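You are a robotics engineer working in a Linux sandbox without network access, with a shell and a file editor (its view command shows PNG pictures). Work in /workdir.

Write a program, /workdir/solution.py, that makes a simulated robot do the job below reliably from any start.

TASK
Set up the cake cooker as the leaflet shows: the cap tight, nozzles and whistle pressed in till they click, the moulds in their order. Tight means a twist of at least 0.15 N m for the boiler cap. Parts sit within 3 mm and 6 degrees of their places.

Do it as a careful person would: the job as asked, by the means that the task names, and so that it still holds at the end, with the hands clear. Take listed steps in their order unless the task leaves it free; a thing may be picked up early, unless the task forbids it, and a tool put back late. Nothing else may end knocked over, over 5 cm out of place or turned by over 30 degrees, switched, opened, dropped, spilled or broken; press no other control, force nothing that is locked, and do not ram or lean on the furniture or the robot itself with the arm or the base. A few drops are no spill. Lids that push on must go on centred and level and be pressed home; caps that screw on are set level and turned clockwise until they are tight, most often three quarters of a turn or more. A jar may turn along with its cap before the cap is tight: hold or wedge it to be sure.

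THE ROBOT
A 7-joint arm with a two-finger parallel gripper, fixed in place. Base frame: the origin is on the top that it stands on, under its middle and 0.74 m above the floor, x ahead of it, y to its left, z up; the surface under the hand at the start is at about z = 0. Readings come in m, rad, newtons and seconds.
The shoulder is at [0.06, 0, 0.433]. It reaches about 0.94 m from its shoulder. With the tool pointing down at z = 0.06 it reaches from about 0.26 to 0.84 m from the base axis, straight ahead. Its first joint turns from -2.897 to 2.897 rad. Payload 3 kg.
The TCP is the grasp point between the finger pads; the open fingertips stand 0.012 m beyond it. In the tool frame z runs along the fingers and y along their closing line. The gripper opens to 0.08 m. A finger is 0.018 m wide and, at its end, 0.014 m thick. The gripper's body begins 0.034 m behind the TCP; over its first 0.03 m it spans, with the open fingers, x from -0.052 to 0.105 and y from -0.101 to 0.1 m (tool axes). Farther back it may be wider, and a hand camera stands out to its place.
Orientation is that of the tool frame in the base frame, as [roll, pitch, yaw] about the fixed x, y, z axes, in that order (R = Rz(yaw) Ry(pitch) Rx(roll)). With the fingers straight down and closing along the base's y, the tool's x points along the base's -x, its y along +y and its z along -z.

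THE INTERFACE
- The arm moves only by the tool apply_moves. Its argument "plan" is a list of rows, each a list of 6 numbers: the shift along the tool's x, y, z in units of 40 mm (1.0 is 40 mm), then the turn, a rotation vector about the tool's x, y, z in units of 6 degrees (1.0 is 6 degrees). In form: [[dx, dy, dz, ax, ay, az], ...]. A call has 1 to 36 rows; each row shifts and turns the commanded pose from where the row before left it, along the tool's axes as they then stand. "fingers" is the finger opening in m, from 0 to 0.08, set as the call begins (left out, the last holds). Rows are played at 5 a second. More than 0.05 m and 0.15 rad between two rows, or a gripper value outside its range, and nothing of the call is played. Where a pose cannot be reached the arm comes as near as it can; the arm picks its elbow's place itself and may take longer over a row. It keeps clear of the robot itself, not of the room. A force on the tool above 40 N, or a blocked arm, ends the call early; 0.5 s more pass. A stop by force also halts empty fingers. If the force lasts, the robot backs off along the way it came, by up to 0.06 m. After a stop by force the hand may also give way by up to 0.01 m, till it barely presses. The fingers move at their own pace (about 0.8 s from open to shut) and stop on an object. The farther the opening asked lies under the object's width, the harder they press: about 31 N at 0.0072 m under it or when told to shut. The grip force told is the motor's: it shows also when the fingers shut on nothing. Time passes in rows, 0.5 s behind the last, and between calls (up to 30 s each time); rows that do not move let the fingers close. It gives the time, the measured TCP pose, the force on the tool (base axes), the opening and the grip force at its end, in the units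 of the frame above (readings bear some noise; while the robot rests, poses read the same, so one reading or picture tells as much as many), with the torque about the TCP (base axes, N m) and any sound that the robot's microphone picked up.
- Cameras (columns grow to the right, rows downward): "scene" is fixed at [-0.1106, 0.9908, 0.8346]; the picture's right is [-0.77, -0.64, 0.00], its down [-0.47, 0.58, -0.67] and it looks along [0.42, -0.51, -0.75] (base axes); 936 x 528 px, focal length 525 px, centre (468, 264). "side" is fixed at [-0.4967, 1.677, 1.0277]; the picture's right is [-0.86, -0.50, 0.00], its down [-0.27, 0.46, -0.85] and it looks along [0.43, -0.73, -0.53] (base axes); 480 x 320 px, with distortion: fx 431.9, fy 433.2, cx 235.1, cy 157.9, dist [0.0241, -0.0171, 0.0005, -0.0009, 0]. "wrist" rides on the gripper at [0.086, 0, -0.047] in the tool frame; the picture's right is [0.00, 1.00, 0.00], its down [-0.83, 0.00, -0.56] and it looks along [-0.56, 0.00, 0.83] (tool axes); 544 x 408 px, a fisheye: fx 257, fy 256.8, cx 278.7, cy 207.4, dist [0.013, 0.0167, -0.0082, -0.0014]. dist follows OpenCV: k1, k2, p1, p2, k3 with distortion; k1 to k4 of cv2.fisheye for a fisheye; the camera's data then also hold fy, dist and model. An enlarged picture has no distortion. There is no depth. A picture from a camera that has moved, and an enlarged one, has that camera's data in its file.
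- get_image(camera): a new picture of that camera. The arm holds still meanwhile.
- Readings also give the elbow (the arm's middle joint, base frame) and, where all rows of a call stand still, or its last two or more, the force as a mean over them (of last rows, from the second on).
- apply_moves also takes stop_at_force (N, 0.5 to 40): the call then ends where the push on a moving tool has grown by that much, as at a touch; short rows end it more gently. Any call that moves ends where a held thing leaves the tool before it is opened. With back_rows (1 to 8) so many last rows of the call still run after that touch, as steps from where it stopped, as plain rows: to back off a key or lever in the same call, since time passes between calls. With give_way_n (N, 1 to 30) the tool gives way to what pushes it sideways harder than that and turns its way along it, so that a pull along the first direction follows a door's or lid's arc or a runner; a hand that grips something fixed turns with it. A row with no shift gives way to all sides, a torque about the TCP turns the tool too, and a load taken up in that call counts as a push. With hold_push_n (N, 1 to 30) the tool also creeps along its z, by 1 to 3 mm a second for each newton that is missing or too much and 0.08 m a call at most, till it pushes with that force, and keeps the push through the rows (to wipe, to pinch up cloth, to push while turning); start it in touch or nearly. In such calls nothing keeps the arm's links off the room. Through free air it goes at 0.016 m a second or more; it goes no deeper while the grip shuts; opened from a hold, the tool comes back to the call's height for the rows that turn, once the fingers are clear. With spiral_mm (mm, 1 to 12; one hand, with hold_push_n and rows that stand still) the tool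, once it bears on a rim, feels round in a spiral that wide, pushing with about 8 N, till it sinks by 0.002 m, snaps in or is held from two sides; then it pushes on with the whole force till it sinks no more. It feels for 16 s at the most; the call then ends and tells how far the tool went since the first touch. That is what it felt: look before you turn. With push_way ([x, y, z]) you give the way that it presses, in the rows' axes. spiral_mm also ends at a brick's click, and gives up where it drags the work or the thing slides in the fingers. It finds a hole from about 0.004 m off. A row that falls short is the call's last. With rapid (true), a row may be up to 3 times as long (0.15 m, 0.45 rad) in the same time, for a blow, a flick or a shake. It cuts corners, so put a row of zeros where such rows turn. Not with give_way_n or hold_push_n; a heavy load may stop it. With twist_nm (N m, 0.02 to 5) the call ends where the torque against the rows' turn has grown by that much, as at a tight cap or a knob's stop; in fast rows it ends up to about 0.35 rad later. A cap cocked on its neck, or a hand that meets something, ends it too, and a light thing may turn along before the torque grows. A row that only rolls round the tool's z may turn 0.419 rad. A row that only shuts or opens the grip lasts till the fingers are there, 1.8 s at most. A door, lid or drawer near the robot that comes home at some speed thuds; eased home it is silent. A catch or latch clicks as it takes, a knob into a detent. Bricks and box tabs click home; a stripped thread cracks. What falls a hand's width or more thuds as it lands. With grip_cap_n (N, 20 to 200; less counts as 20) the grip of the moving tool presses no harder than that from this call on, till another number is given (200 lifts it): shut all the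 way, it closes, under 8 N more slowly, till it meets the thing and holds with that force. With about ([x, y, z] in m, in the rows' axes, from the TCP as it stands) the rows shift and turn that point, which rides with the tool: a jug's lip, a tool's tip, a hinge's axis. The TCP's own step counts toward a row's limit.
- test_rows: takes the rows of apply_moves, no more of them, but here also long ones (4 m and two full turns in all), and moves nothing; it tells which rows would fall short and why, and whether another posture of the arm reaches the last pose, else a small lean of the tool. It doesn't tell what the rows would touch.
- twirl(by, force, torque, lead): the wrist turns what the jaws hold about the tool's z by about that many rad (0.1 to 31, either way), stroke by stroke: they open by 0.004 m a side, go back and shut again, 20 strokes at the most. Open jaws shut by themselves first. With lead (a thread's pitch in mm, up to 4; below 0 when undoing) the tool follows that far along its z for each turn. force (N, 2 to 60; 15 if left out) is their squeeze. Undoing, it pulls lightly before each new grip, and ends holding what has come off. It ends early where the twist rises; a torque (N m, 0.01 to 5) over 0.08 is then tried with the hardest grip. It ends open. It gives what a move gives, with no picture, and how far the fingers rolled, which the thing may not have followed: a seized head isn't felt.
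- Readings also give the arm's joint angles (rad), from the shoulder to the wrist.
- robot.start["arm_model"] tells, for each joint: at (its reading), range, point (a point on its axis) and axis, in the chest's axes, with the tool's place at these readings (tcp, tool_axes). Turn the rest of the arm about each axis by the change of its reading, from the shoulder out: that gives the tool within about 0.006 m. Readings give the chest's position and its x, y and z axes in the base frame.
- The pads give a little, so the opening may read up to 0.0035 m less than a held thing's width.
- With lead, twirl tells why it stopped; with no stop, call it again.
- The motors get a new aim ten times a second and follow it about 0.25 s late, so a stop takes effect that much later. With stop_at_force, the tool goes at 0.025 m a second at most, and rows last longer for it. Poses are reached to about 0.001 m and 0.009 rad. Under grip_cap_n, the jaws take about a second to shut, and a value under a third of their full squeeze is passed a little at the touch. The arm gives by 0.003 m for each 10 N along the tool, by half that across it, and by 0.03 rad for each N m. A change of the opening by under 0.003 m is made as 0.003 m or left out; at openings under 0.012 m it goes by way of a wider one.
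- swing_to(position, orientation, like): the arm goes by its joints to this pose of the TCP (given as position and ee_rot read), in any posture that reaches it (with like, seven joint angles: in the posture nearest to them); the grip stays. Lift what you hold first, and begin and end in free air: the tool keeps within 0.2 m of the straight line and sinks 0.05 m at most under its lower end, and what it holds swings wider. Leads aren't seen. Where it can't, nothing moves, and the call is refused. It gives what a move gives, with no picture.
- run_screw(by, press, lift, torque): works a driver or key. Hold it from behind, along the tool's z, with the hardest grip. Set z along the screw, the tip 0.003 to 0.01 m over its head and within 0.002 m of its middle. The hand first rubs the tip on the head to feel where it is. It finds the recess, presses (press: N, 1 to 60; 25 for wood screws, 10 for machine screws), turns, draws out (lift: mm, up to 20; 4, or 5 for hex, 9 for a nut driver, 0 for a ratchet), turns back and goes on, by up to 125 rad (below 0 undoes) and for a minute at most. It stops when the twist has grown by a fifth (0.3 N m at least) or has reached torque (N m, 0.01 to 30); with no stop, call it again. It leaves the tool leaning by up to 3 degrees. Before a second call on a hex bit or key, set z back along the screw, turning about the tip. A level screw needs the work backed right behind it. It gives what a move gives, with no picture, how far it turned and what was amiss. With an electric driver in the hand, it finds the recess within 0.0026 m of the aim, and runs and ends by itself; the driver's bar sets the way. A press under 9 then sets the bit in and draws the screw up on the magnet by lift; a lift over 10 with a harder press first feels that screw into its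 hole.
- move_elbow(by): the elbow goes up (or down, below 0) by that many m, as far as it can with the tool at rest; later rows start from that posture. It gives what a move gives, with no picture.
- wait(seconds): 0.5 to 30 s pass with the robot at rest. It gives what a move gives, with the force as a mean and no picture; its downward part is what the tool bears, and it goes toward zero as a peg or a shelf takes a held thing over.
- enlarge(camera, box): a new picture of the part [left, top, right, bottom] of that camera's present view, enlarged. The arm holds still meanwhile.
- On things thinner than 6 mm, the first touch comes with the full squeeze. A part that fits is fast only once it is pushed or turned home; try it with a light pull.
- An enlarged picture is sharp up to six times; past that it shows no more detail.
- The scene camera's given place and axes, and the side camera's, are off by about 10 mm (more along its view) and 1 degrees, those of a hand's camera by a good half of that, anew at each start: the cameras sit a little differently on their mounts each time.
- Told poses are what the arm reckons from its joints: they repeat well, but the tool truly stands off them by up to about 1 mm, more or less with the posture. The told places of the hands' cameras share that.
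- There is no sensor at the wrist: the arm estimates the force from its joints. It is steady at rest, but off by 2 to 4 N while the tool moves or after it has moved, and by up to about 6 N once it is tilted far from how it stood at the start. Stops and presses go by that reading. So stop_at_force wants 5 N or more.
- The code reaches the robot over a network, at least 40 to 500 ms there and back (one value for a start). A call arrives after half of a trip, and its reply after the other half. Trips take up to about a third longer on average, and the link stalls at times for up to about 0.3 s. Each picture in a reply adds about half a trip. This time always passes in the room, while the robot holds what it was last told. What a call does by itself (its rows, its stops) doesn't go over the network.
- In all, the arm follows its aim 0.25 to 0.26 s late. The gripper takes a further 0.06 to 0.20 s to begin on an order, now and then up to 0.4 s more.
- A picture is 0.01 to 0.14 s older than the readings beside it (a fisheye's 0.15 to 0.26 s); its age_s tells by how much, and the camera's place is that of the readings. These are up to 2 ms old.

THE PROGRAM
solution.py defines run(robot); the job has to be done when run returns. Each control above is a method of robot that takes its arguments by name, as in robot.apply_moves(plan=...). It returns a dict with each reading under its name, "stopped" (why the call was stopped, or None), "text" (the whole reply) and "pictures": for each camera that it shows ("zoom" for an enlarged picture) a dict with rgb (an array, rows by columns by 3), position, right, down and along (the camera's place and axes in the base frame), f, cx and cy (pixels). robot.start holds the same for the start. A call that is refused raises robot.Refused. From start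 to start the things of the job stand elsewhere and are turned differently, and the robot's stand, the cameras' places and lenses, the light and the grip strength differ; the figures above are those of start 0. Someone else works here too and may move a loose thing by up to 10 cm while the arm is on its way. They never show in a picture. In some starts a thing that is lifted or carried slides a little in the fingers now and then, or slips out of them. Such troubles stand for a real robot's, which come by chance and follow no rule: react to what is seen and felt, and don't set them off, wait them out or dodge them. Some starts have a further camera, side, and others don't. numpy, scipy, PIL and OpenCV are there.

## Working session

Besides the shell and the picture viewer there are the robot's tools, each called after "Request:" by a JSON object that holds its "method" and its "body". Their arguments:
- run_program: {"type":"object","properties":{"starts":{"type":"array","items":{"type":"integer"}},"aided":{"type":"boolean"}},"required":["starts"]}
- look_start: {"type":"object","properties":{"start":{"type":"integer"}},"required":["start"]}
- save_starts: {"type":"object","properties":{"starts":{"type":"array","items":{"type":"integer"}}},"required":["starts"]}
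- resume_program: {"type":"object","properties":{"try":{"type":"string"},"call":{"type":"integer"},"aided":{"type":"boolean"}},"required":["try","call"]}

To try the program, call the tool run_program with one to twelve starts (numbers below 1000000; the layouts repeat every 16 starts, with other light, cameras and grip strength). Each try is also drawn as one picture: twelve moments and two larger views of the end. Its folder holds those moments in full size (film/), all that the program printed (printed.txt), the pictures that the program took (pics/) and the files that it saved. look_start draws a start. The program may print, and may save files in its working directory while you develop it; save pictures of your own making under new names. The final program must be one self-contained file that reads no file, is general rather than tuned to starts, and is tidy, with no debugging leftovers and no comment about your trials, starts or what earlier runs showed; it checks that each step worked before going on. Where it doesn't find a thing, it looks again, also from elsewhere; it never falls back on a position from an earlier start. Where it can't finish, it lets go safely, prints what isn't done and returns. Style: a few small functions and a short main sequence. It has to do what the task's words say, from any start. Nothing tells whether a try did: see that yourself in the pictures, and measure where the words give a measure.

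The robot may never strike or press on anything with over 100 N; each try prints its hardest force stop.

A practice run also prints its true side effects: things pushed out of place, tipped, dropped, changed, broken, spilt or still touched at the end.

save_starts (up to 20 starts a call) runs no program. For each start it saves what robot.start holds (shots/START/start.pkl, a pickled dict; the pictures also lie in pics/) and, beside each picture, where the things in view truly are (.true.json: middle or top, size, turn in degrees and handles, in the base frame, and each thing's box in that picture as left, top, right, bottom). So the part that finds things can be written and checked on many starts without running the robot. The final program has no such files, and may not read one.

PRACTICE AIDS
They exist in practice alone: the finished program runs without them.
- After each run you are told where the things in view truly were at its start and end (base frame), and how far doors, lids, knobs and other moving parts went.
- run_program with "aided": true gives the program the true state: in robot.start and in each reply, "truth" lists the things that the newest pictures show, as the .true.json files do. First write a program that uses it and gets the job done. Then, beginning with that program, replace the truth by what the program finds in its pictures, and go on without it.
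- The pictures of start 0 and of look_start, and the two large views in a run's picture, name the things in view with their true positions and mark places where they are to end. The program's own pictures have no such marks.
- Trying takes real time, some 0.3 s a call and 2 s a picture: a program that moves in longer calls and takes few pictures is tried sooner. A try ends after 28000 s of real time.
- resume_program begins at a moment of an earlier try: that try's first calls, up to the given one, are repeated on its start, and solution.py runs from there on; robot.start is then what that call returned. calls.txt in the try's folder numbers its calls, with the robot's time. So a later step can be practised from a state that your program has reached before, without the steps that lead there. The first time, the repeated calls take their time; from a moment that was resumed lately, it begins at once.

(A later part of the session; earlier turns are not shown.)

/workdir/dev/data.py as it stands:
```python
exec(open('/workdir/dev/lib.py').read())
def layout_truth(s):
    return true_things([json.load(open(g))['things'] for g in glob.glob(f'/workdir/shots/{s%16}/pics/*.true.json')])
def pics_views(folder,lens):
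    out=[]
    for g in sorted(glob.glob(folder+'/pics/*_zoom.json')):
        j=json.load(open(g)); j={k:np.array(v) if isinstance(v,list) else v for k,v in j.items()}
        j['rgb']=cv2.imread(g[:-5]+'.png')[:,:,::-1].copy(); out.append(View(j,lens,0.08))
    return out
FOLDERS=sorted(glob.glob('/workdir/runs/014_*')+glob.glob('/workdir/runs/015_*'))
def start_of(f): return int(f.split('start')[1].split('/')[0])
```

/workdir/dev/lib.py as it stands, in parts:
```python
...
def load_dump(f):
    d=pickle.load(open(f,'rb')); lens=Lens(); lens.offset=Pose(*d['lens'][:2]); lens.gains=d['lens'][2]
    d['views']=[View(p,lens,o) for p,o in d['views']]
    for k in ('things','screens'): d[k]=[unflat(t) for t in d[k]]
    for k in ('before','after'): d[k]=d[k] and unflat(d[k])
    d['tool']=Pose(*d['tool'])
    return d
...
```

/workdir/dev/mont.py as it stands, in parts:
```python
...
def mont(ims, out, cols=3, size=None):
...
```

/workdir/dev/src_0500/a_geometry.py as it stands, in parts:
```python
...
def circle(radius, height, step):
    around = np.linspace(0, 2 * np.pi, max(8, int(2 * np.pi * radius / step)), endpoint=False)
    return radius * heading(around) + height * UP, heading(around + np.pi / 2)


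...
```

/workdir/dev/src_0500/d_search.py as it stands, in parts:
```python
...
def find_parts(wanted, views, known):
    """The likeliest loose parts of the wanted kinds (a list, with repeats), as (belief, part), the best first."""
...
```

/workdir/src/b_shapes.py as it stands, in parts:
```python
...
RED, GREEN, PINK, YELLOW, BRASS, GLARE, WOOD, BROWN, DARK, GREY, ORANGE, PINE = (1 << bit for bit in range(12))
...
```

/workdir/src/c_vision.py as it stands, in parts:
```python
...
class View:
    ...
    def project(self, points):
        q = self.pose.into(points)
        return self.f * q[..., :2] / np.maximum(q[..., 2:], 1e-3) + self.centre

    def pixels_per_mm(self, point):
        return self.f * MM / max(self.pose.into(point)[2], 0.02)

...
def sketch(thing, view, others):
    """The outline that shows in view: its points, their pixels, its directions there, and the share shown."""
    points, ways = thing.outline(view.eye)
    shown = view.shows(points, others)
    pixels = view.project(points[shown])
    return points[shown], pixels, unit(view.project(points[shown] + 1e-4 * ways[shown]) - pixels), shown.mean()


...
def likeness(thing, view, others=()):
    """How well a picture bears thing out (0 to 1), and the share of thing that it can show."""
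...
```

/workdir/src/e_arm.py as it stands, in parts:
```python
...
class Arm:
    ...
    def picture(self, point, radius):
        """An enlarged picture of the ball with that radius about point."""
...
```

```bash
cd /workdir && cat src/a_geometry.py src/b_shapes.py
```

```text
"""Sets up the cake cooker as its leaflet shows.

Every part is a solid of revolution. The hand camera finds the parts by fitting their outlines
to its pictures; a small model of hand, arm and table picks grips that touch nothing else.
Lengths are in metres, but the tables of sizes are in millimetres.
"""
import collections
import contextlib
import functools
import itertools

import cv2
import numpy as np
from scipy.spatial.transform import Rotation

MM = 0.001
UP = np.array([0.0, 0.0, 1.0])


class Trouble(Exception):
    """A step did not work out; place is where to look for the reason, if that is not under the hand."""

    def __init__(self, message, place=None):
        super().__init__(message)
        self.place = place


class Lost(Trouble):
    """A part is nowhere to be seen."""


# ---------------------------------------------------------------- geometry

def unit(v):
    return v / np.maximum(np.linalg.norm(v, axis=-1, keepdims=True), 1e-12)


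def turn(vector):
    return Rotation.from_rotvec(vector).as_matrix()


def heading(yaw):
    return np.stack([np.cos(yaw), np.sin(yaw), np.zeros_like(yaw)], -1)


def angle_between(a, b):
    return np.degrees(np.arccos(np.clip(np.sum(a * b, -1), -1, 1)))


def frame_about(axis, toward):
    """Axes (as columns) with z along axis and x as near to toward as can be."""
    y = unit(np.cross(axis, toward + np.array([1e-7, 2e-7, 3e-7])))
    return np.stack([np.cross(y, axis), y, axis + 0 * y], -1)


class Pose:
    """A place and a set of axes (the columns of R)."""

    def __init__(self, p, R):
        self.p, self.R = np.array(p, float), np.array(R, float)

    def __matmul__(self, other):
        return Pose(self.out(other.p), self.R @ other.R)

    def inverse(self):
        return Pose(-self.p @ self.R, self.R.T)

    def out(self, points):
        return points @ self.R.T + self.p

    def into(self, points):
        return (points - self.p) @ self.R

    def shifted(self, by):
        return Pose(self.p + by, self.R)

    @property
    def axis(self):
        return self.R[:, 2]


class Box:
    """A block between two corners (mm)."""

    def __init__(self, low, high):
        self.low, self.high = np.minimum(low, high) * MM, np.maximum(low, high) * MM
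        self.middle = (self.low + self.high) / 2
        self.reach = np.linalg.norm(self.high - self.middle)

    def distance(self, points):
        d = np.abs(points - self.middle) - (self.high - self.middle)
        return np.linalg.norm(np.maximum(d, 0), axis=-1) + np.minimum(d.max(-1), 0)

    def hides(self, points, eye):
        ray = eye - points + 1e-9
        a, b = (self.low - points) / ray, (self.high - points) / ray
        enter, leave = np.minimum(a, b).max(-1), np.maximum(a, b).min(-1)
        return (leave > np.maximum(enter, MM / np.linalg.norm(ray, axis=-1))) & (enter < 1)

    def skin(self, step):
        """Points spread over the faces."""
        ticks = [np.linspace(a, b, int((b - a) / step) + 2) for a, b in zip(self.low, self.high)]
        faces = [[t[[0, -1]] if i == across else t for i, t in enumerate(ticks)] for across in range(3)]
        return np.vstack([np.stack(np.meshgrid(*face), -1).reshape(-1, 3) for face in faces])

    def outline(self, eye):
        """Points on the rim of the top face, and the rim's direction there."""
        (x0, y0, _), (x1, y1, z) = self.low, self.high
        corners = np.array([[x0, y0, z], [x1, y0, z], [x1, y1, z], [x0, y1, z]])
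        sides = np.roll(corners, -1, 0) - corners
        share = np.linspace(0.06, 0.94, 20)[:, None, None]
        return (corners + share * sides).reshape(-1, 3), np.tile(unit(sides), (20, 1))


class Lathe:
    """A solid of revolution about z, from its (radius, height) profile in mm.

    rings are the circles that show as edges; paint tells the colour of some circles on its skin.
    """
    CELL = 0.25 * MM
    BORDER = 0.06

    def __init__(self, profile, rings, paint=()):
        self.profile, self.rings = np.array(profile) * MM, np.array(rings) * MM
        self.paint = [(r * MM, h * MM, colour) for r, h, colour in paint]
        self.radius, self.height = self.profile.max(0)
        self.middle = UP * self.height / 2
        self.reach = np.hypot(self.radius, self.height / 2)
        size = (np.array([self.height + 2 * self.BORDER, self.radius + self.BORDER]) / self.CELL)
        solid = np.zeros(size.astype(int), np.uint8)
        corners = np.round((self.profile + [0, self.BORDER]) / self.CELL).astype(np.int32)
        cv2.fillPoly(solid, [corners], 1)
        outside, inside = (cv2.distanceTransform(m, cv2.DIST_L2, 0) for m in (1 - solid, solid))
        self.field = (outside - np.maximum(inside - 1, 0)) * self.CELL

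    def distance(self, points):
        row = ((points[..., 2] + self.BORDER) / self.CELL + 0.5).astype(int)
        column = (np.hypot(points[..., 0], points[..., 1]) / self.CELL + 0.5).astype(int)
        return self.field[row.clip(0, self.field.shape[0] - 1), column.clip(0, self.field.shape[1] - 1)]

    def hides(self, points, eye):
        ray = unit(eye - points)
        nearest = np.sum((self.middle - points) * ray, -1, keepdims=True)
        steps = np.maximum(nearest + np.arange(-self.reach, self.reach, MM), 0)
        return (self.distance(points[:, None] + ray[:, None] * steps[..., None]) < -0.2 * MM).any(1)

    def skin(self, step):
        stretches = [np.linspace(a, b, int(np.linalg.norm(b - a) / step) + 2)
                     for a, b in zip(self.profile, self.profile[1:])]
        return np.vstack([circle(r, h, step)[0] for r, h in np.vstack(stretches)])

    def outline(self, eye):
        """The points on edges and flanks that show from eye, and the edges' directions there."""
        lines = [circle(r, h, 3 * MM) for r, h in self.rings]
        lines += [line for a, b in zip(self.profile, self.profile[1:]) for line in flanks(a, b, eye)]
        points, ways = (np.vstack(column) for column in zip(*lines))
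        shown = ~self.hides(points, eye)
        return points[shown], ways[shown]

    def patches(self, eye):
        """The painted points that show from eye, and their colours."""
        circles = [circle(r, h, 8 * MM)[0] for r, h, _ in self.paint]
        colours = np.repeat([colour for _, _, colour in self.paint], [len(c) for c in circles])
        points = np.vstack(circles)
        facing = self.distance(points + 2 * MM * unit(eye - points)) - self.distance(points) > 0.7 * MM
        shown = facing & ~self.hides(points, eye)
        return points[shown], colours[shown]


def circle(radius, height, step):
    around = np.linspace(0, 2 * np.pi, max(8, int(2 * np.pi * radius / step)), endpoint=False)
    return radius * heading(around) + height * UP, heading(around + np.pi / 2)


def flanks(start, end, eye):
    """The two lines along which a rising stretch of a profile turns away from eye."""
    (r0, h0), (dr, dh) = start, end - start
    if dh < 4 * MM:
        return []
    cosine = (r0 + dr / dh * (eye[2] - h0)) / max(np.hypot(eye[0], eye[1]), 1e-6)
    if abs(cosine) > 0.95:
        return []
    share = np.linspace(0.1, 0.9, max(2, int(dh * np.sqrt(1 - eye[2] ** 2 / (eye @ eye)) / (3 * MM))))[:, None]
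    lines = []
    for side in (-1, 1):
        out = heading(np.arctan2(eye[1], eye[0]) + side * np.arccos(cosine))
        way = dr * out + dh * UP
        lines.append((r0 * out + h0 * UP + share * way, np.tile(unit(way), (len(share), 1))))
    return lines


class Thing:
    """A shape at a pose."""

    def __init__(self, kind, shape, pose):
        self.kind, self.shape, self.pose = kind, shape, pose

    def at(self, pose):
        return Thing(self.kind, self.shape, pose)

    @property
    def middle(self):
        return self.pose.out(self.shape.middle)

    @property
    def tilt(self):
        return angle_between(self.pose.axis, UP)

    def distance(self, points):
        return self.shape.distance(self.pose.into(points))

    def skin(self, step):
        return self.pose.out(self.shape.skin(step))

    def hides(self, points, eye):
        ray = unit(eye - points)
        near = np.linalg.norm(np.cross(self.middle - points, ray), axis=-1) < self.shape.reach
        if near.any():
            near[near] = self.shape.hides(self.pose.into(points[near]), self.pose.into(eye))
        return near

    def outline(self, eye):
        points, ways = self.shape.outline(self.pose.into(eye))
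        return self.pose.out(points), ways @ self.pose.R.T


class Group:
    """Things that make one rigid shape; paint is a list of (points in mm, colour)."""

    def __init__(self, members, paint=()):
        self.members, self.paint = list(members), paint
        self.middle = self.members[0].middle
        self.reach = max(np.linalg.norm(m.middle - self.middle) + m.shape.reach for m in self.members)

    def distance(self, points):
        return np.min([m.distance(points) for m in self.members], 0)

    def skin(self, step):
        return np.vstack([m.skin(step) for m in self.members])

    def hides(self, points, eye):
        return np.any([m.hides(points, eye) for m in self.members], 0)

    def outline(self, eye):
        points, ways = (np.vstack(column) for column in zip(*(m.outline(eye) for m in self.members)))
        shown = ~self.hides(points + MM * unit(eye - points), eye)
        return points[shown], ways[shown]

    def patches(self, eye):
        return (np.vstack([points for points, _ in self.paint]) * MM,
                np.repeat([colour for _, colour in self.paint], [len(points) for points, _ in self.paint]))


# ---------------------------------------------------------------- what the things look like

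RED, GREEN, PINK, YELLOW, BRASS, GLARE, WOOD, BROWN, DARK, GREY, ORANGE, PINE = (1 << bit for bit in range(12))
TINTED = RED | GREEN | PINK | YELLOW | BRASS | WOOD | BROWN | ORANGE | PINE


def mould(colour, band):
    return Lathe([(0, 18), (15, 18), (15, 0), (20, 0), (20, 68), (15, 68), (15, 66), (0, 66)],
                 [(15, 0), (19.9, 0), (20.2, 16), (20.2, 42), (19.9, 68), (15, 68)],
                 [(4, 66, colour), (10, 66, colour), (20.3, 22, band), (20.3, 36, band), (20, 55, WOOD),
                  (15, 6, WOOD | BROWN)])


def socket(outer, inner, chamfer, height, floor):
    mouth = [(inner + chamfer, height), (inner, height - chamfer)][:2 if chamfer else 1]
    return Lathe([(0, 0), (outer, 0), (outer, height), *mouth, (inner, floor), (0, floor)],
                 [(outer, 0), (outer, height), *mouth])


SHAPES = {
    "cap": Lathe([(0, 15), (15.5, 15), (15.5, 0), (18.8, 0), (18.8, 17), (17.6, 18), (0, 18)],
                 [(15.5, 0), (18.8, 0), (18.8, 17), (17.6, 18)],
                 [(6, 18, RED), (13, 18, RED), (18.8, 9, RED | BROWN), (8, 15, RED | BROWN)]),
    "pusher": Lathe([(0, 0), (4.5, 0), (5.5, 1), (5.5, 70), (11, 70), (13, 72), (13, 82), (11, 84), (0, 84)],
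                    [(5.5, 0.5), (12.9, 72), (12.9, 82), (11, 84)],
                    [(5.5, h, BROWN) for h in (10, 25, 40, 55)] + [(13, 77, BROWN), (6, 84, BROWN)]),
    "whistle": Lathe([(0, 0), (5, 0), (6, 1), (6, 18), (9, 18), (9, 100), (0, 100)],
                     [(9, 18), (9.3, 70), (9.3, 88), (9, 100), (5.5, 100.3)],
                     [(9.3, 76, RED), (9.3, 79, RED), (9.3, 82, RED), (9, 45, WOOD), (2, 100.3, DARK | GREY)]),
    "nozzle": Lathe([(0, 0), (5, 0), (6, 1), (6, 12), (21.7, 12), (21.7, 15), (14.1, 15), (14.1, 28),
                     (12.1, 30), (0, 30)],
                    [(6, 1), (21.7, 12), (21.7, 15), (14.1, 15), (14.1, 28), (12.1, 30), (3, 30.3)],
                    [(r, h, BRASS | GLARE) for r, h in ((18, 15), (14.1, 22), (8, 30), (14, 12))]),
    "lid": Lathe([(0, 13), (22, 13), (22, 0), (23.8, 0), (23.8, 14), (7.5, 24), (7.5, 35.5), (6, 37), (0, 37)],
                 [(23.8, 0), (23.8, 14), (7.5, 24), (7.5, 35.5)],
                 [(19, 17, GREY), (12, 21.3, GREY), (7.5, 30, DARK), (3, 37, DARK | GREY), (10, 13, GREY | DARK)]),
    "green mould": mould(GREEN, GREEN),
    "pink mould": mould(PINK, PINK),
    "yellow mould": mould(YELLOW, YELLOW | BRASS),
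}

# For each part: its telling colours, where on its axis they show (standing, toppled),
# and the tilts (degrees) at which the part can come to rest, the likelier ones first.
MARKS = {
    "cap": ([RED], 16, 9, [(0, 180), (20, 90, 160)]),
    "whistle": ([RED], 79, 79, [(0,), (90,)]),
    "pusher": ([BROWN], 80, 77, [(0,), (84, 180)]),
    "nozzle": ([BRASS, BRASS | GLARE], 20, 16, [(0, 35), (20, 50, 120, 180)]),
    "green mould": ([GREEN], 66, 29, [(0, 180), (90,)]),
    "pink mould": ([PINK], 66, 29, [(0, 180), (90,)]),
    "yellow mould": ([YELLOW], 66, 29, [(0, 180), (90,)]),
    "lid": ([GREY | DARK], 20, 16, [(0,), (15, 90, 128)]),
}

MOULDS = ["green mould", "pink mould", "yellow mould"]

# For holding a part by its top: its width between the fingers, and how far down its axis the fingertips may go.
TOPS = {"cap": (36.8, 3), "whistle": (18, 72), "pusher": (26, 66), "nozzle": (28.2, 16.5), "lid": (15, 25.5),
        **dict.fromkeys(MOULDS, (40, 44))}
CAP_WIDTH = TOPS["cap"][0] * MM

# For turning a part over: its width, between which heights it has that, and the tilts to set it down at, best first.
WAISTS = {"cap": (36.8, (0, 17), (0, 25, 90, 100)), "whistle": (18, (18, 100), (90,)), "pusher": (11, (1, 70), (84,)),
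          "nozzle": (43.4, (12, 15), (35, 55, 120)), "lid": (47.6, (0, 14), (0, 20, 40, 128)),
          **dict.fromkeys(MOULDS, (40, (0, 68), (0, 90)))}


def member(shape, x=0, y=0, z=0, R=np.eye(3)):
    return Thing("member", shape, Pose(np.array([x, y, z]) * MM, R))


def spread(xs, ys, z):
    return np.array([(x, y, z) for x in xs for y in ys], float)


def around(x, y, z):
    """Points just outside a rectangle."""
    return np.vstack([spread([-x, x], [-0.6 * y, 0, 0.6 * y], z), spread([-0.6 * x, 0, 0.6 * x], [-y, y], z)])


# The boiler's x runs from left to right as the leaflet shows it, its y to the back.
BOILER_TOP, SOCKET_TOP = 85, 99
NECK, PUSHER_SOCKET, WHISTLE_SOCKET = (80, 44), (-5, 46), (-85, 46)
NOZZLE_SOCKETS = [(-75, -32), (0, -32), (75, -32)]
BOILER = Group([member(Box((-116.7, -71.6, 0), (116.7, 71.6, BOILER_TOP - 1.3))),
                member(socket(13.9, 10.6, 0, 14, 1), *NECK, BOILER_TOP)]
               + [member(socket(11, 6.4, 1.5, 14, 1), *at, BOILER_TOP)
                  for at in [PUSHER_SOCKET, WHISTLE_SOCKET, *NOZZLE_SOCKETS]],
               [(spread([-105, -40, 40, 105], [-60, 5, 62], BOILER_TOP), GREY),
                (around(140, 95, BOILER_TOP), TINTED)])

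BOARD = Group([member(Box((-140, -150, 0), (140, 150, 9)))]
              + [member(socket(9.7, 6.5, 1, 16, 0), *at, 9)
                 for at in [(-80, -85), (0, -85), (80, -85), (0, 85), (-80, 85)]],
              [(spread([-120, -40, 40, 120], [-130, 0, 130], 9), PINE), (around(160, 170, 9), ~PINE)])

TRAY = Group([member(Box((-139, -149, 0), (139, 149, 4)))],
             [(spread([-120, -40, 40, 120], [-130, 0, 130], 4), ORANGE), (around(160, 170, 4), ~ORANGE)])

# The leaflet's face leans back from its foot; on the face, x runs to the right and y upwards.
FACE = Pose([0, 0, 0.0055], turn([np.radians(60), 0, 0]))


def printed(*places):
    return FACE.out(np.array([(x, y, 0) for x, y in places]) * MM) / MM


LEAFLET = Group([Thing("member", Box((-210, 0, -3), (210, 300, 0)), FACE),
                 member(Box((-210, 30, 0), (210, 193, 3))), member(Box((-100, 110, 0), (100, 150, 200)))],
                [(printed(*itertools.product((-190, -100, 0, 100, 190), (12, 120))), GREY),
                 (printed((22, 51), (58, 41), (-178, 187), (-142, 177)), GREEN), (printed((-53, 207), (-21, 258)), RED),
                 (spread([-190, -95, 0, 95, 190], [-20], 0), TINTED), (spread([-235, 235], [10], 0), TINTED)])

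FURNISHINGS = {"boiler": BOILER, "leaflet": LEAFLET, "board": BOARD, "tray": TRAY}

ROBOT_STAND = member(Box((-195, -150, 0), (160, 222, 100)))

# The leaflet's steps, by its panels. Each part has its place on the boiler, the height to which its foot is
# lowered (mm), how far it slides down to there, and how it is fastened.
Step = collections.namedtuple("Step", "panel kind place height depth fastening")
CAP = Step(2, "cap", NECK, 93, 6, "thread")
STEPS = [CAP,
         Step(3, "whistle", WHISTLE_SOCKET, 85, 14, "click"),
         Step(3, "pusher", PUSHER_SOCKET, 85, 14, None),
         *(Step(4, "nozzle", place, 87, 12, "click") for place in NOZZLE_SOCKETS),
         *(Step(5, kind, place, 102, 15, None) for kind, place in zip(MOULDS, NOZZLE_SOCKETS)),
         *(Step(6, "lid", place, 157, 13, None) for place in NOZZLE_SOCKETS)]
THREAD_PITCH, THREAD_LENGTH, TIGHT_TWIST = 3 * MM, 6 * MM, 0.25

# The hand, its camera and its flange, in the tool's frame.
HAND_BODY = Box((-21, -103, -34), (21, 103, -70))
HAND = [HAND_BODY, Box((-30, -103, -70), (30, 103, -125)), Box((-53, -18, -44), (-26, 18, -83)),
        member(Box((-14, -17, -14), (14, 17, 14)), 96, 0, -71, turn([0, -0.6, 0])),
        member(Box((-32, -8, -6), (32, 8, 6)), 58, 0, -86, turn([0, -0.42, 0])),
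        Box((-46, -90, -108), (46, 90, -160)), Box((-48, -48, -160), (48, 48, -280))]

# The wrist joint lies behind the tool and to one side; its housing's middle line swings round with the elbow.
WRIST_BACK, WRIST_JOINT, WRIST_RADIUS = 0.207, np.array([0.088, 0, 0]), 0.058
WRIST_SPINE = np.vstack([turn(np.radians([-15, 15, 45])[:, None] * UP) @ (WRIST_JOINT + [0, y, 0]) for y in (0, 0.075)])


@functools.cache
def finger_boxes(opening_mm):
    half, steps = opening_mm / 2, [(12, -8, 9, 14), (-8, -20, 10, 21), (-20, -34, 10.5, 26)]
    return [Box((-wide, side * half, z0), (wide, side * (half + thick), z1))
            for side in (-1, 1) for z0, z1, wide, thick in steps]
```

```bash
cd /workdir && cat src/c_vision.py src/d_search.py; cat dev/t10.py; cat dev/final.py
```

```text
# ---------------------------------------------------------------- pictures

CAMERA = Pose([0.0855, 0, -0.0467], np.array([[0, 1, 0], [-0.8267, 0, -0.5626], [-0.5626, 0, 0.8267]]).T)
AIM_DOUBT = 0.006


class Lens:
    """What is learnt about a camera: how it sits off its told place, and its colour cast."""

    def __init__(self):
        self.offset, self.gains = Pose(np.zeros(3), np.eye(3)), np.ones(3, np.float32)

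    def balance(self, views):
        """Takes the least warm of the bright pixels for grey."""
        pixels = np.vstack([view.picture["rgb"][::4, ::4].reshape(-1, 3) for view in views]).astype(float)
        pixels = pixels[(pixels.min(1) > 60) & (pixels.max(1) < 250)]
        coolness = pixels[:, 2] / pixels[:, 0]
        low, high = np.percentile(coolness, [85, 97])
        grey = pixels[(coolness >= low) & (coolness <= high)].mean(0)
        self.gains = (grey.mean() / grey).astype(np.float32)


class View:
    """A picture without distortion, with its camera and the gripper's opening (None: no hand in view)."""

    def __init__(self, picture, lens, opening=None):
        self.picture, self.lens, self.opening = picture, lens, opening
        axes = np.array([picture[name] for name in ("right", "down", "along")]).T
        self.told = Pose(picture["position"], Rotation.from_matrix(axes).as_matrix())
        self.f, self.centre = picture["f"], np.array([picture["cx"], picture["cy"]]) - 0.5
        self.size = np.array(picture["rgb"].shape[1::-1])
        self.smooth = cv2.GaussianBlur(picture["rgb"].astype(np.float32), (0, 0), 0.8)
        self.slants = functools.cache(self.slants)

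    @property
    def pose(self):
        return self.told @ self.lens.offset

    @property
    def eye(self):
        return self.pose.p

    def project(self, points):
        q = self.pose.into(points)
        return self.f * q[..., :2] / np.maximum(q[..., 2:], 1e-3) + self.centre

    def pixels_per_mm(self, point):
        return self.f * MM / max(self.pose.into(point)[2], 0.02)

    def inside(self, pixels):
        return ((pixels > 3) & (pixels < self.size - 4)).all(-1)

    def shows(self, points, others=()):
        """Which points are in the picture and behind neither the hand nor one of the others."""
        shown = self.inside(self.project(points))
        if self.opening is not None:
            tool = self.told @ CAMERA.inverse()
            for box in [HAND_BODY, *finger_boxes(round(self.opening / MM))]:
                shown &= ~box.hides(tool.into(points), tool.into(self.eye))
        for other in others:
            shown &= ~other.hides(points, self.eye)
        return shown

    def colours(self):
        """For each pixel, the bits of the colour names that it may go by."""
        balanced = self.smooth * self.lens.gains / 255
        balanced = np.where(self.smooth > 250, balanced.max(-1, keepdims=True), balanced)
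        hue, sat, value = cv2.split(cv2.cvtColor(balanced, cv2.COLOR_RGB2HSV))
        hue = np.where(hue > 270, hue - 360, hue)
        light = value / np.percentile(value, 70)
        glare = (value > 0.9) & (hue > 43) & (hue < 70) & (sat > 0.1)
        tint = sat * value ** 2
        table_tint = np.percentile(np.r_[tint[(hue > 22) & (hue < 62) & (sat > 0.15)], 1], 35)
        rules = {RED: (hue > -10) & (hue < 15) & (sat > 0.38),
                 GREEN: (hue > 66) & (hue < 160) & (sat > 0.15),
                 PINK: (hue > -60) & (hue < 2) & (sat > 0.12),
                 YELLOW: (hue > 39) & (hue < 68) & (sat > 0.42) | glare & (hue > 46),
                 BRASS: (hue > 30) & (hue < 68) & (sat > 0.6),
                 GLARE: glare,
                 WOOD: (hue > 20) & (hue < 52) & (sat > 0.2),
                 BROWN: (hue > 0) & ((hue < 34) & (sat > 0.45) & (light < 0.75)
                                     | (hue < 24) & (sat > 0.2) & (light < 1)),
                 DARK: (light < 0.5) & ((sat < 0.55) | (light < 0.25)),
                 GREY: (sat < 0.2) & (light > 0.3),
                 ORANGE: (hue > 10) & (hue < 30) & (sat > 0.45),
                 PINE: (hue > 30) & (hue < 62) & (tint > 1.65 * table_tint) | glare}
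        return sum(mask.astype(np.int16) * np.int16(bit) for bit, mask in rules.items())

    def shades(self):
        """The picture as its edges are sought in it: tints, which shadows don't change, count for more than light."""
        logs = np.log(self.smooth + 20)
        return 0.85 * self.smooth + 180 * (logs - logs.mean(-1, keepdims=True))

    def slants(self, blur):
        """The direction of edges, as cosine and sine of twice its angle; zero where there is no edge."""
        gx, gy = (cv2.Sobel(self.shades, cv2.CV_32F, *order, scale=1 / 8) for order in ((1, 0), (0, 1)))
        xx, yy, xy = ((a * b).sum(-1) for a, b in ((gx, gx), (gy, gy), (gx, gy)))
        slant = np.dstack([yy - xx, -2 * xy]) / (xx + yy + 36)[..., None]
        return cv2.GaussianBlur(slant, (0, 0), blur) * np.float32(blur ** 0.5)


def sample(image, pixels, how=cv2.INTER_LINEAR):
    """The image's values at an array of pixels; zero outside."""
    flat = pixels.reshape(-1, 2).astype(np.float32)
    padded = np.pad(flat, ((0, 1024 - len(flat) % 1024), (0, 0))).reshape(-1, 1024, 2)
    values = cv2.remap(image, padded, None, how).reshape(-1, *image.shape[2:])
    return values[:len(flat)].reshape(pixels.shape[:-1] + image.shape[2:])


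def edge_agreement(view, pixels, ways, blur):
    """How well the picture's edges run along the given ways at the given pixels."""
    cosine, sine = np.moveaxis(sample(view.slants(blur), pixels), -1, 0)
    x, y = ways[..., 0], ways[..., 1]
    return (cosine * (x * x - y * y) + sine * 2 * x * y) / (x * x + y * y + 1e-12)


def is_among(bits, colours):
    """Whether pixels have one of the colours; ~colours asks that they have none of them."""
    return np.where(colours > 0, bits & colours > 0, bits & ~colours == 0)


def has_colour(view, pixels, colours):
    return is_among(sample(view.colours, pixels, cv2.INTER_NEAREST), colours)


# ---------------------------------------------------------------- fitting a model to pictures

def ticks(reach, step):
    return np.arange(-round(reach / step), round(reach / step) + 1) * step


def square_grid(reach, step):
    return np.stack(np.meshgrid(ticks(reach, step), ticks(reach, step)), -1).reshape(-1, 2)


def sketch(thing, view, others):
    """The outline that shows in view: its points, their pixels, its directions there, and the share shown."""
    points, ways = thing.outline(view.eye)
    shown = view.shows(points, others)
    pixels = view.project(points[shown])
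    return points[shown], pixels, unit(view.project(points[shown] + 1e-4 * ways[shown]) - pixels), shown.mean()


def best_shift(view, pixels, ways, reach):
    """The shifts (pixels) that slide, turn and stretch a whole outline onto the picture's edges."""
    blur, every = (1 if reach < 6 else 2 if reach < 12 else 4 if reach < 36 else 8), len(pixels) // 150 + 1
    spokes = pixels - pixels.mean(0)
    radius = np.linalg.norm(spokes, axis=1).mean()
    warps = np.array([(spin * spokes[:, ::-1] * [1, -1] + stretch * spokes) / radius
                      for spin in ticks(min(reach / 2, 0.08 * radius), blur)
                      for stretch in ticks(min(reach / 4, 0.04 * radius), blur)])
    slides = square_grid(reach, blur)
    trials = (pixels + warps)[:, None, ::every] + slides[:, None]
    score = edge_agreement(view, trials, ways[::every], blur).mean(-1) - 0.03 * np.sum((slides / reach) ** 2, 1)
    warp, slide = np.unravel_index(np.argmax(score), score.shape)
    return warps[warp] + slides[slide]


def match_edges(view, pixels, ways, reach):
    """Looks across each model edge for the picture's edge: its offset in pixels and its weight."""
    steps = np.arange(-np.ceil(reach) - 1.5, np.ceil(reach) + 1.6, 0.5)
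    line = pixels[:, None] + (ways[:, ::-1] * [1, -1])[:, None] * steps[:, None]
    shades = sum(sample(view.shades, line + shift * ways[:, None]) for shift in (-1, 0, 1)) / 3
    slope, steps = np.linalg.norm(shades[:, 2:] - shades[:, :-2], axis=-1), steps[2:-2]
    before, here, after = slope[:, :-2], slope[:, 1:-1], slope[:, 2:]
    aligned = edge_agreement(view, line[:, 2:-2], ways[:, None], 0.5) > 0.08
    strength = np.where((here >= before) & (here > after) & aligned, here / (here + 12), 0)
    best = np.argmax(strength * np.exp(-(steps / reach) ** 2), 1)
    a, b, c, weight = (np.take_along_axis(v, best[:, None], 1)[:, 0] for v in (before, here, after, strength))
    return np.where(weight > 0, steps[best] + 0.25 * (a - c) / np.minimum(a - 2 * b + c, -1e-6), 0), weight


def edge_equations(thing, view, others, reach_mm):
    """Linear equations, in mm, for the shift and the turn about its middle that bring thing onto the picture."""
    points, pixels, ways, share = sketch(thing, view, others)
    if share < 0.25 and len(points) < 80:
        return np.zeros((0, 6)), np.zeros(0)
    scale, normals, shift = view.pixels_per_mm(thing.middle), ways[:, ::-1] * [1, -1], np.zeros(2)
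    if reach_mm > 3:
        shift, reach_mm = best_shift(view, pixels, ways, reach_mm * scale), 1.5 + reach_mm / 5
    reach = np.clip(reach_mm * scale, 1.5, 30)
    offset, weight = match_edges(view, pixels + shift, ways, reach)
    slope = np.stack([np.sum((view.project(points + 1e-5 * e) - pixels) * normals, -1) for e in np.eye(3)], -1) * 100
    rows = np.hstack([slope, np.cross((points - thing.middle) / MM, slope)])
    weight = weight / (1 + (2.5 * offset / reach) ** 2) / max(1.0, 0.15 * scale)
    return rows * weight[:, None], (offset + np.sum(normals * shift, 1)) * weight


def nudged(thing, step):
    spin = turn(step[3:])
    return thing.at(Pose(thing.middle + spin @ (thing.pose.p - thing.middle) + step[:3] * MM, spin @ thing.pose.R))


RESTING = (20, 20, 5, 0.3, 0.3, 0.5)
LEVEL = (20, 20, 5, 1e-5, 1e-5, 0.5)
HELD = (3, 3, 3, 0.1, 0.1, 0.5)
ON_TABLE = (20, 20, 1e-3, 1e-5, 1e-5, 0.5)


def fit(thing, views, others, slack, reaches=(6, 3, 2, 1.5, 1, 0.7, 0.7)):
    """Moves thing till its outline lies on the pictures' edges; slack is how far (mm, rad) it may be off."""
    prior, moved = np.diag(1 / np.array(slack, float)), np.zeros(6)
    for reach in reaches:
        rows, offsets = zip(*(edge_equations(thing, view, others, reach) for view in views), (prior, -prior @ moved))
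        step = np.linalg.lstsq(np.vstack(rows), np.concatenate(offsets), rcond=None)[0]
        thing, moved = nudged(thing, step), moved + step
    return thing


def aligning_shift(view, pixels, ways):
    """The slight shift (pixels) of an outline that makes up for the doubt about where the camera points."""
    reach = AIM_DOUBT * view.f
    offset, weight = match_edges(view, pixels, ways, reach)
    rows = ways[:, ::-1] * [1, -1] * weight[:, None]
    return np.linalg.solve(rows.T @ rows + 0.3 * np.eye(2), rows.T @ (offset * weight)).clip(-reach, reach)


def likeness(thing, view, others=()):
    """How well a picture bears thing out (0 to 1), and the share of thing that it can show."""
    _, pixels, ways, share = sketch(thing, view, others)
    if len(pixels) < 12:
        return 0.0, 0.0
    near = max(1.0, 0.4 * view.pixels_per_mm(thing.middle))
    shift = aligning_shift(view, pixels, ways)
    pixels = pixels + shift
    offset, weight = match_edges(view, pixels, ways, 1.5 * near)
    spots, colours = thing.shape.patches(thing.pose.into(view.eye))
    spots = thing.pose.out(spots)
    seen = view.shows(spots, others)
    painted = (has_colour(view, view.project(spots[seen]) + shift, colours[seen]).sum() + 0.5) / (seen.sum() + 1)
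    return np.mean(np.minimum(2.5 * weight, 1) * (np.abs(offset) < near)) * (0.3 + 0.7 * painted), share


def belief(thing, views, others=(), caution=0.05):
    """The likeness over all the pictures that show thing; caution counts as so many pictures against it."""
    scores, shares = np.array([likeness(thing, view, others) for view in views]).T
    weights = shares ** 2
    return scores @ weights / (weights.sum() + caution)


def calibrate(things, views, reaches):
    """Finds how the hand camera sits on its mount, from things that it saw from several sides."""
    lens = views[0].lens
    mount_prior = np.diag(1 / np.array([5, 5, 12, 0.012, 0.012, 0.012]))
    thing_prior = np.diag(1 / np.array([20, 20, 0.03, 1e-5, 1e-5, 0.5]))
    count = len(things) + 1
    for reach in reaches:
        blocks = [np.kron(np.eye(count)[i], thing_prior if i else mount_prior) for i in range(count)]
        offsets = [-mount_prior @ np.r_[lens.offset.p / MM, Rotation.from_matrix(lens.offset.R).as_rotvec()]]
        offsets += [thing_prior[:, 2] * -thing.pose.p[2] / MM for thing in things]
        for (i, thing), view in itertools.product(enumerate(things, 1), views):
            rows, offset = edge_equations(thing, view, [t for t in things if t is not thing], reach)
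            about_eye = rows[:, 3:] + np.cross((thing.middle - view.eye) / MM, rows[:, :3])
            by_mount = -np.hstack([rows[:, :3] @ view.pose.R, about_eye @ view.pose.R])
            blocks.append(np.kron(np.eye(count)[0], by_mount) + np.kron(np.eye(count)[i], rows))
            offsets.append(offset)
        step = np.linalg.lstsq(np.vstack(blocks), np.concatenate(offsets), rcond=None)[0].reshape(-1, 6)
        lens.offset = lens.offset @ Pose(step[0, :3] * MM, turn(step[0, 3:]))
        things = [nudged(thing, s) for thing, s in zip(things, step[1:])]
    return things


# ---------------------------------------------------------------- searching the table

MAP_CORNER, MAP_SIZE = np.array([-0.3, -1.0]), np.array([1.4, 2.0])
SURE = 0.58


def votes(views, height, colours, cell, ignored=()):
    """A map of a level plane: 1 where all pictures show one of the colours, -1 where none does."""
    shape = tuple((MAP_SIZE / cell).astype(int))
    total, count = np.zeros(shape[::-1], np.float32), np.full(shape[::-1], 0.5, np.float32)
    for view in views:
        camera = np.array([[view.f, 0, view.centre[0]], [0, view.f, view.centre[1]], [0, 0, 1]]) @ view.pose.R.T
        plane = np.column_stack([[cell, 0, 0], [0, cell, 0], np.r_[MAP_CORNER, height] - view.eye])
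        vote = np.where(is_among(view.colours, colours), np.float32(1), np.float32(-1))
        for points in ignored:
            if view.pose.into(points)[:, 2].min() > 0.03:
                cv2.fillConvexPoly(vote, cv2.convexHull(view.project(points).astype(np.int32)), -0.3)
        vote = cv2.warpPerspective(vote, camera @ plane, shape, flags=cv2.WARP_INVERSE_MAP | cv2.INTER_NEAREST)
        total += vote
        count += vote != 0
    return total / count


def peaks(score, cell, count):
    """The places of the highest peaks of a map, with their heights."""
    rows, columns = np.nonzero(score >= cv2.dilate(score, np.ones((11, 11))))
    best = np.argsort(-score[rows, columns])[:count]
    return [(score[r, c], np.r_[MAP_CORNER + cell * np.array([c, r]), 0]) for r, c in zip(rows[best], columns[best])]


def find_furnishing(kind, views, others=()):
    """Finds one of the large things that stand on the table by its colours, then by its outline."""
    shape, cell = FURNISHINGS[kind], 8 * MM
    spots, colours = shape.patches(None)
    vote = functools.cache(lambda z, c: cv2.GaussianBlur(votes(views, z, c, cell), (0, 0), 1))
    guesses = []
    for yaw in np.radians(np.arange(0, 360, 5)):
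        score = 0
        for (x, y, z), colour in zip(spots @ turn(yaw * UP).T, colours):
            layer = vote(round(z, 3), colour)
            score = score + cv2.warpAffine(layer, np.array([[1, 0, -x / cell], [0, 1, -y / cell]]), layer.shape[::-1])
        guesses += [(height, Pose(place, turn(yaw * UP))) for height, place in peaks(score, cell, 2)]
    poses = []
    for _, pose in sorted(guesses, key=lambda guess: -guess[0]):
        if all(np.linalg.norm(pose.p - p.p) > 0.04 or angle_between(pose.R[:, 0], p.R[:, 0]) > 20 for p in poses):
            poses.append(pose)
    fitted = [fit(Thing(kind, shape, pose), views, others, ON_TABLE, (20, 10, 5, 3, 2)) for pose in poses[:5]]
    return max(fitted, key=lambda thing: belief(thing, views, others))


def floor_under(point, things):
    """The height of the table, board, tray or boiler under a point."""
    slabs = [(thing.pose.into(point), thing.shape.members[0].shape) for thing in things
             if thing.kind in ("boiler", "board", "tray")]
    return max([0.0] + [slab.high[2] for local, slab in slabs if (np.abs(local[:2]) < slab.high[:2]).all()])


def resting(kind, place, tilt, yaw):
    """A part that rests at a tilt, with its telling colour over place."""
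    shape, axes = SHAPES[kind], turn(yaw * UP) @ turn([0, np.radians(tilt), 0])
    mark = axes[:, 2] * MARKS[kind][2 if tilt else 1] * MM
    depth = (shape.profile @ [-np.sin(np.radians(tilt)), np.cos(np.radians(tilt))]).min()
    return Thing(kind, shape, Pose(place - [mark[0], mark[1], depth], axes))


def spots_of_colour(kind, tilt, views, known, count):
    """Places on the table, or on the boiler, over which the pictures show a blot of the part's colour."""
    cell, mark = 3 * MM, UP * MARKS[kind][2 if tilt else 1] * MM
    size, height = SHAPES[kind].radius / cell, resting(kind, np.zeros(3), tilt, 0).pose.out(mark)[2]
    ignored, spots = [thing.skin(0.01) for thing in known if thing.kind in SHAPES], []
    for colour, level in itertools.product(MARKS[kind][0], (5 * MM, BOILER_TOP * MM)):
        layer = votes(views, level + height, colour, cell, ignored)
        blot = cv2.GaussianBlur(layer, (0, 0), 0.5 * size) - cv2.GaussianBlur(layer, (0, 0), 1.5 * size)
        for score, place in peaks(blot, cell, 60):
            place[2] = floor_under(place, known)
            free = all(thing.distance(place + height * UP) > 2 * MM for thing in known)
            if free and abs(place[2] - level) < 0.02 and place[:2] @ place[:2] < 0.9:
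                spots.append((score, place))
    places = []
    for _, place in sorted(spots, key=lambda spot: -spot[0]):
        if all(np.linalg.norm(place - other) > 8 * MM for other in places):
            places.append(place)
    return places[:count]


def slide_onto_edges(thing, views, others):
    """Slides thing over the table to where its outline agrees best with the pictures; gives that agreement too."""
    shifts = np.pad(square_grid(12 * MM, 2 * MM), ((0, 0), (0, 1)))
    total, count = np.zeros(len(shifts)), 20
    for view in views:
        _, pixels, ways, _ = sketch(thing, view, others)
        slides = view.project(thing.middle + shifts) - view.project(thing.middle)
        blur = 1 if view.pixels_per_mm(thing.middle) < 1 else 2
        agreement = edge_agreement(view, pixels + slides[:, None], ways, blur).sum(1).reshape(13, 13)
        total += (agreement + cv2.dilate(agreement, np.ones((3, 3)))).ravel() / 2
        count += len(pixels)
    return total.max() / count, thing.at(thing.pose.shifted(shifts[np.argmax(total)]))


def part_at(kind, place, tilt, views, known):
    """The best fit of a part that rests at about this place and tilt, and the belief in it."""
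    views = [view for view in views if view.shows(place[None] + 0.02 * UP)[0]]
    views = sorted(views, key=lambda view: np.linalg.norm(view.eye - place))[:4]
    others = [thing for thing in known if thing.kind not in ("board", "tray")]
    steps = 1 if tilt % 180 == 0 else int(SHAPES[kind].reach / (2 * MM)) + 2
    floors = {floor_under(place + 0.012 * heading(bearing), known) for bearing in range(6)}
    guesses = [slide_onto_edges(resting(kind, np.r_[place[:2], floor], tilt, yaw), views[:3], others)
               for floor in floors for yaw in np.linspace(0, 2 * np.pi, steps, endpoint=False)]
    fitted = [fit(thing, views, others, RESTING if steps > 1 else LEVEL, (3, 3, 2, 1.5, 1))
              for score, thing in sorted(guesses, key=lambda guess: -guess[0])[:2] if score > 0.1]
    return [(belief(thing, views, others, 0.2), thing) for thing in fitted]


def overlap(a, b):
    return min(a.distance(b.skin(6 * MM)).min(), b.distance(a.skin(6 * MM)).min()) < -3 * MM or (
        np.linalg.norm(a.middle - b.middle) < 12 * MM)


def lacking(wanted, parts):
    return list((collections.Counter(wanted) - collections.Counter(part.kind for part in parts)).elements())


def find_parts(wanted, views, known):
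    """The likeliest loose parts of the wanted kinds (a list, with repeats), as (belief, part), the best first."""
    candidates, found = [], []
    for stages, least in (([0], SURE), ([0, 1], 0.3)):
        settled = [part for _, part in found]
        missing = lacking(wanted, settled)
        for kind, stage in itertools.product(dict.fromkeys(missing), stages):
            for tilt in MARKS[kind][3][stage]:
                for place in spots_of_colour(kind, tilt, views, known + settled, missing.count(kind) + 4):
                    fits = part_at(kind, place, tilt, views, known + settled)
                    candidates += [(score - 0.04 * stage, part) for score, part in fits]
        found = []
        for score, part in sorted(candidates, key=lambda candidate: -candidate[0]):
            chosen = [other for _, other in found]
            if score > least and part.kind in lacking(wanted, chosen):
                if not any(overlap(part, other) for other in chosen + known if other.kind in SHAPES):
                    found.append((score, part))
    find_parts.candidates = candidates
    return found
exec(open('/workdir/dev/data.py').read())
cv2.setNumThreads(1)
kind=sys.argv[1].replace('_',' ')
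NM={v:k for k,v in NAMES.items()}
for n in sys.argv[2:]:
    d=load_dump(glob.glob('/workdir/runs/'+n+'*')[0]); t0=time.time()
    tr={(tuple(np.round(t['centre'],3)),t['tilt']) for v in d['views'] for t in v.picture['truth'] if t['name']==NM[kind]}
    known=[t for t in d['things'] if t.kind!=kind or kind in('lid','nozzle')]
    R=find_parts([kind],d['views'],known)
    print(n,len(d['views']),f'{time.time()-t0:.1f}s',[(np.array(a).tolist(),b) for a,b in tr])
    for s,q in sorted(find_parts.candidates,key=lambda c:-c[0])[:5]: print('    ',round(s,2),q.middle.round(3),round(q.tilt))
# builds the tidy solution.py: src without its logging lines
import glob,re
src=''.join(open(f).read() for f in sorted(glob.glob('/workdir/src/*.py')))
keep=[l for l in src.split('\n') if not re.match(r"\s*(log\(|save\(|(for|if) .*: log\(|find_parts\.candidates)",l)]
open('/workdir/solution.py','w').write('\n'.join(keep))
```

```bash
cd /workdir && export OMP_NUM_THREADS=1; ls runs | tail -20; ls runs/027_start231 | head -50; python3 dev/t10.py pusher 027_start231/d015 027_start231/d016 027_start231/d017 027_start231/d018 027_start231/d019 027_start231/d020 027_start231/d021; cat dev/v13.py; cat dev/v14.py
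```

```text
025_start200
025_start204
025_start206
025_start208
026_start209
026_start210
026_start212
026_start215
026_start216
026_start217
026_start220
026_start221
027_start224
027_start227
027_start229
027_start230
027_start231
027_start234
027_start235
027_start238
calls.txt
d001_stock.pkl
d002_examine.pkl
d003_examine.pkl
d004_boiler.pkl
d005_examine.pkl
d006_boiler.pkl
d007_examine.pkl
d008_examine.pkl
d009_examine.pkl
d010_boiler.pkl
d011_examine.pkl
d012_boiler.pkl
d013_examine.pkl
d014_examine.pkl
d015_stock.pkl
d016_stock.pkl
d017_stock.pkl
d018_stock.pkl
d019_stock.pkl
d020_stock.pkl
d021_stock.pkl
d022_examine.pkl
d023_examine.pkl
d024_boiler.pkl
d025_examine.pkl
d026_boiler.pkl
d027_examine.pkl
d028_examine.pkl
d029_examine.pkl
d030_boiler.pkl
d031_examine.pkl
d032_boiler.pkl
d033_examine.pkl
d034_examine.pkl
d035_examine.pkl
d036_boiler.pkl
d037_examine.pkl
d038_boiler.pkl
d039_examine.pkl
d040_examine.pkl
d041_stock.pkl
d042_examine.pkl
d043_examine.pkl
d044_boiler.pkl
d045_examine.pkl
d046_boiler.pkl
d047_examine.pkl
d048_examine.pkl
d049_examine.pkl
027_start231/d015 3 2.3s [([0.278, 0.613, 0.019], 84)]
     0.37 [0.278 0.611 0.02 ] 85
     0.21 [0.279 0.613 0.019] 88
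     0.18 [0.274 0.616 0.017] 85
     0.18 [0.279 0.616 0.019] 84
     0.17 [-0.128  0.856  0.042] 180
027_start231/d016 3 1.9s [([0.278, 0.613, 0.019], 84)]
     0.4 [0.278 0.611 0.019] 85
     0.21 [0.279 0.619 0.019] 85
     0.1 [0.25  0.603 0.05 ] 180
     0.1 [0.312 0.61  0.053] 180
     0.09 [0.397 0.303 0.042] 0
027_start231/d017 6 3.1s [([0.278, 0.613, 0.019], 84)]
     0.4 [0.277 0.608 0.019] 84
     0.31 [0.279 0.616 0.018] 84
     0.14 [0.289 0.612 0.019] 82
     0.11 [0.522 0.098 0.041] 0
     0.11 [0.522 0.098 0.041] 0
027_start231/d018 3 1.9s [([0.278, 0.613, 0.019], 84)]
     0.44 [0.278 0.604 0.019] 91
     0.32 [0.278 0.604 0.019] 88
     0.21 [0.279 0.609 0.019] 83
     0.21 [0.279 0.599 0.019] 81
     0.2 [0.409 0.156 0.013] 88
027_start231/d019 3 2.1s [([0.278, 0.613, 0.019], 84)]
     0.42 [0.278 0.611 0.019] 84
     0.3 [0.274 0.613 0.019] 87
     0.29 [0.722 0.603 0.042] 180
     0.29 [0.742 0.617 0.01 ] 82
     0.29 [0.746 0.599 0.01 ] 82
027_start231/d020 3 3.5s [([0.278, 0.613, 0.019], 84)]
     0.25 [0.169 0.12  0.014] 84
     0.23 [ 0.169 -0.077  0.014] 85
     0.13 [0.272 0.112 0.01 ] 84
     0.11 [ 0.214 -0.11   0.013] 88
     0.11 [0.275 0.11  0.014] 89
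027_start231/d021 8 3.6s [([0.278, 0.613, 0.019], 84)]
     0.61 [0.278 0.612 0.019] 85
     0.26 [0.278 0.618 0.021] 88
     0.26 [0.279 0.613 0.018] 91
     0.22 [0.445 0.144 0.042] 180
     0.21 [0.414 0.153 0.01 ] 88
exec(open('/workdir/dev/data.py').read())
ims=[]
for name,pl in (('025_start208/d055',(0.317,0.318,0.035)),('025_start208/d056',(0.317,0.318,0.035)),('025_start197/d064',(0.285,0.333,0.101)),('025_start200/d071',(0.354,0.257,0.101)),('025_start206/d079',(0.351,0.172,0.101))):
    d=load_dump(glob.glob('/workdir/runs/'+name+'*')[0])
    print(name,[(t['name'],t['centre'],t['tilt']) for v in d['views'][:1] for t in v.picture['truth'] if np.linalg.norm(np.array(t['centre'])-pl)<0.02])
    ims+=crops(d['views'],np.array(pl),[],0.07,300)[:3]
mont(ims,'/workdir/dev/m.png',5)
exec(open('/workdir/dev/data.py').read())
ims=[]
for name,pl in (('025_start197/d064',(0.285,0.333,0.101)),('025_start200/d071',(0.354,0.257,0.101)),('025_start206/d079',(0.351,0.172,0.101))):
    d=load_dump(glob.glob('/workdir/runs/'+name+'*')[0])
    row=[];row2=[]
    for v in d['views']:
        im=v.picture['rgb'][:,:,::-1].copy(); c=v.colours
        m=np.zeros_like(im); m[(c&GREY)>0]=(128,128,128); m[(c&DARK)>0]=(0,0,255); m[((c&DARK)>0)&((c&GREY)>0)]=(0,255,255)
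        u=v.project(np.array(pl)).astype(int); r=int(70*v.pixels_per_mm(np.array(pl)))
        for a,l in ((im,row),(m,row2)):
            a=np.pad(a,((r,r),(r,r),(0,0)))[u[1]:u[1]+2*r,u[0]:u[0]+2*r]; l.append(cv2.resize(a,(220,220)))
    ims+=row+row2
mont(ims,'/workdir/dev/m.png',6)
```

```bash
cd /workdir && export OMP_NUM_THREADS=1; cat > dev/v15.py <<'EOF'
exec(open('/workdir/dev/data.py').read())
ims=[]
for name in ('027_start231/d015','027_start231/d016','027_start231/d019'):
    d=load_dump(glob.glob('/workdir/runs/'+name+'*')[0]); pl=np.array((0.278,0.613,0.019))
    known=[t for t in d['things'] if t.kind!='pusher']
    R=find_parts(['pusher'],d['views'],known)
    q=max(find_parts.candidates,key=lambda c:c[0])[1]
    others=[t for t in known if t.kind not in('board','tray')]
    row=[];row2=[]
    for v in d['views']:
        im=v.picture['rgb'][:,:,::-1].copy(); c=v.colours
        m=np.zeros_like(im); m[(c&BROWN)>0]=(0,64,160)
        _,px,ways,share=sketch(q,v,others)
        for p in px: cv2.circle(m,tuple(p.astype(int)),1,(0,255,0),-1)
        print(name,likeness(q,v,others))
        u=v.project(pl).astype(int); r=int(60*v.pixels_per_mm(pl))
        for a,l in ((im,row),(m,row2)):
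            a=np.pad(a,((r,r),(r,r),(0,0)))[u[1]:u[1]+2*r,u[0]:u[0]+2*r]; l.append(cv2.resize(a,(220,220)))
    ims+=row+row2
mont(ims,'/workdir/dev/m.png',6)
EOF
python3 dev/v15.py
```

```text
027_start231/d015 (np.float64(0.3533434703946113), np.float64(1.0))
027_start231/d015 (np.float64(0.4916666805744171), np.float64(1.0))
027_start231/d015 (np.float64(0.482718743942678), np.float64(1.0))
027_start231/d016 (np.float64(0.5180474475902669), np.float64(1.0))
027_start231/d016 (np.float64(0.4722222447395324), np.float64(1.0))
027_start231/d016 (np.float64(0.4253086517254511), np.float64(1.0))
027_start231/d019 (np.float64(0.42460065811872477), np.float64(1.0))
027_start231/d019 (np.float64(0.5160592049360274), np.float64(1.0))
027_start231/d019 (np.float64(0.525187794601216), np.float64(1.0))
```

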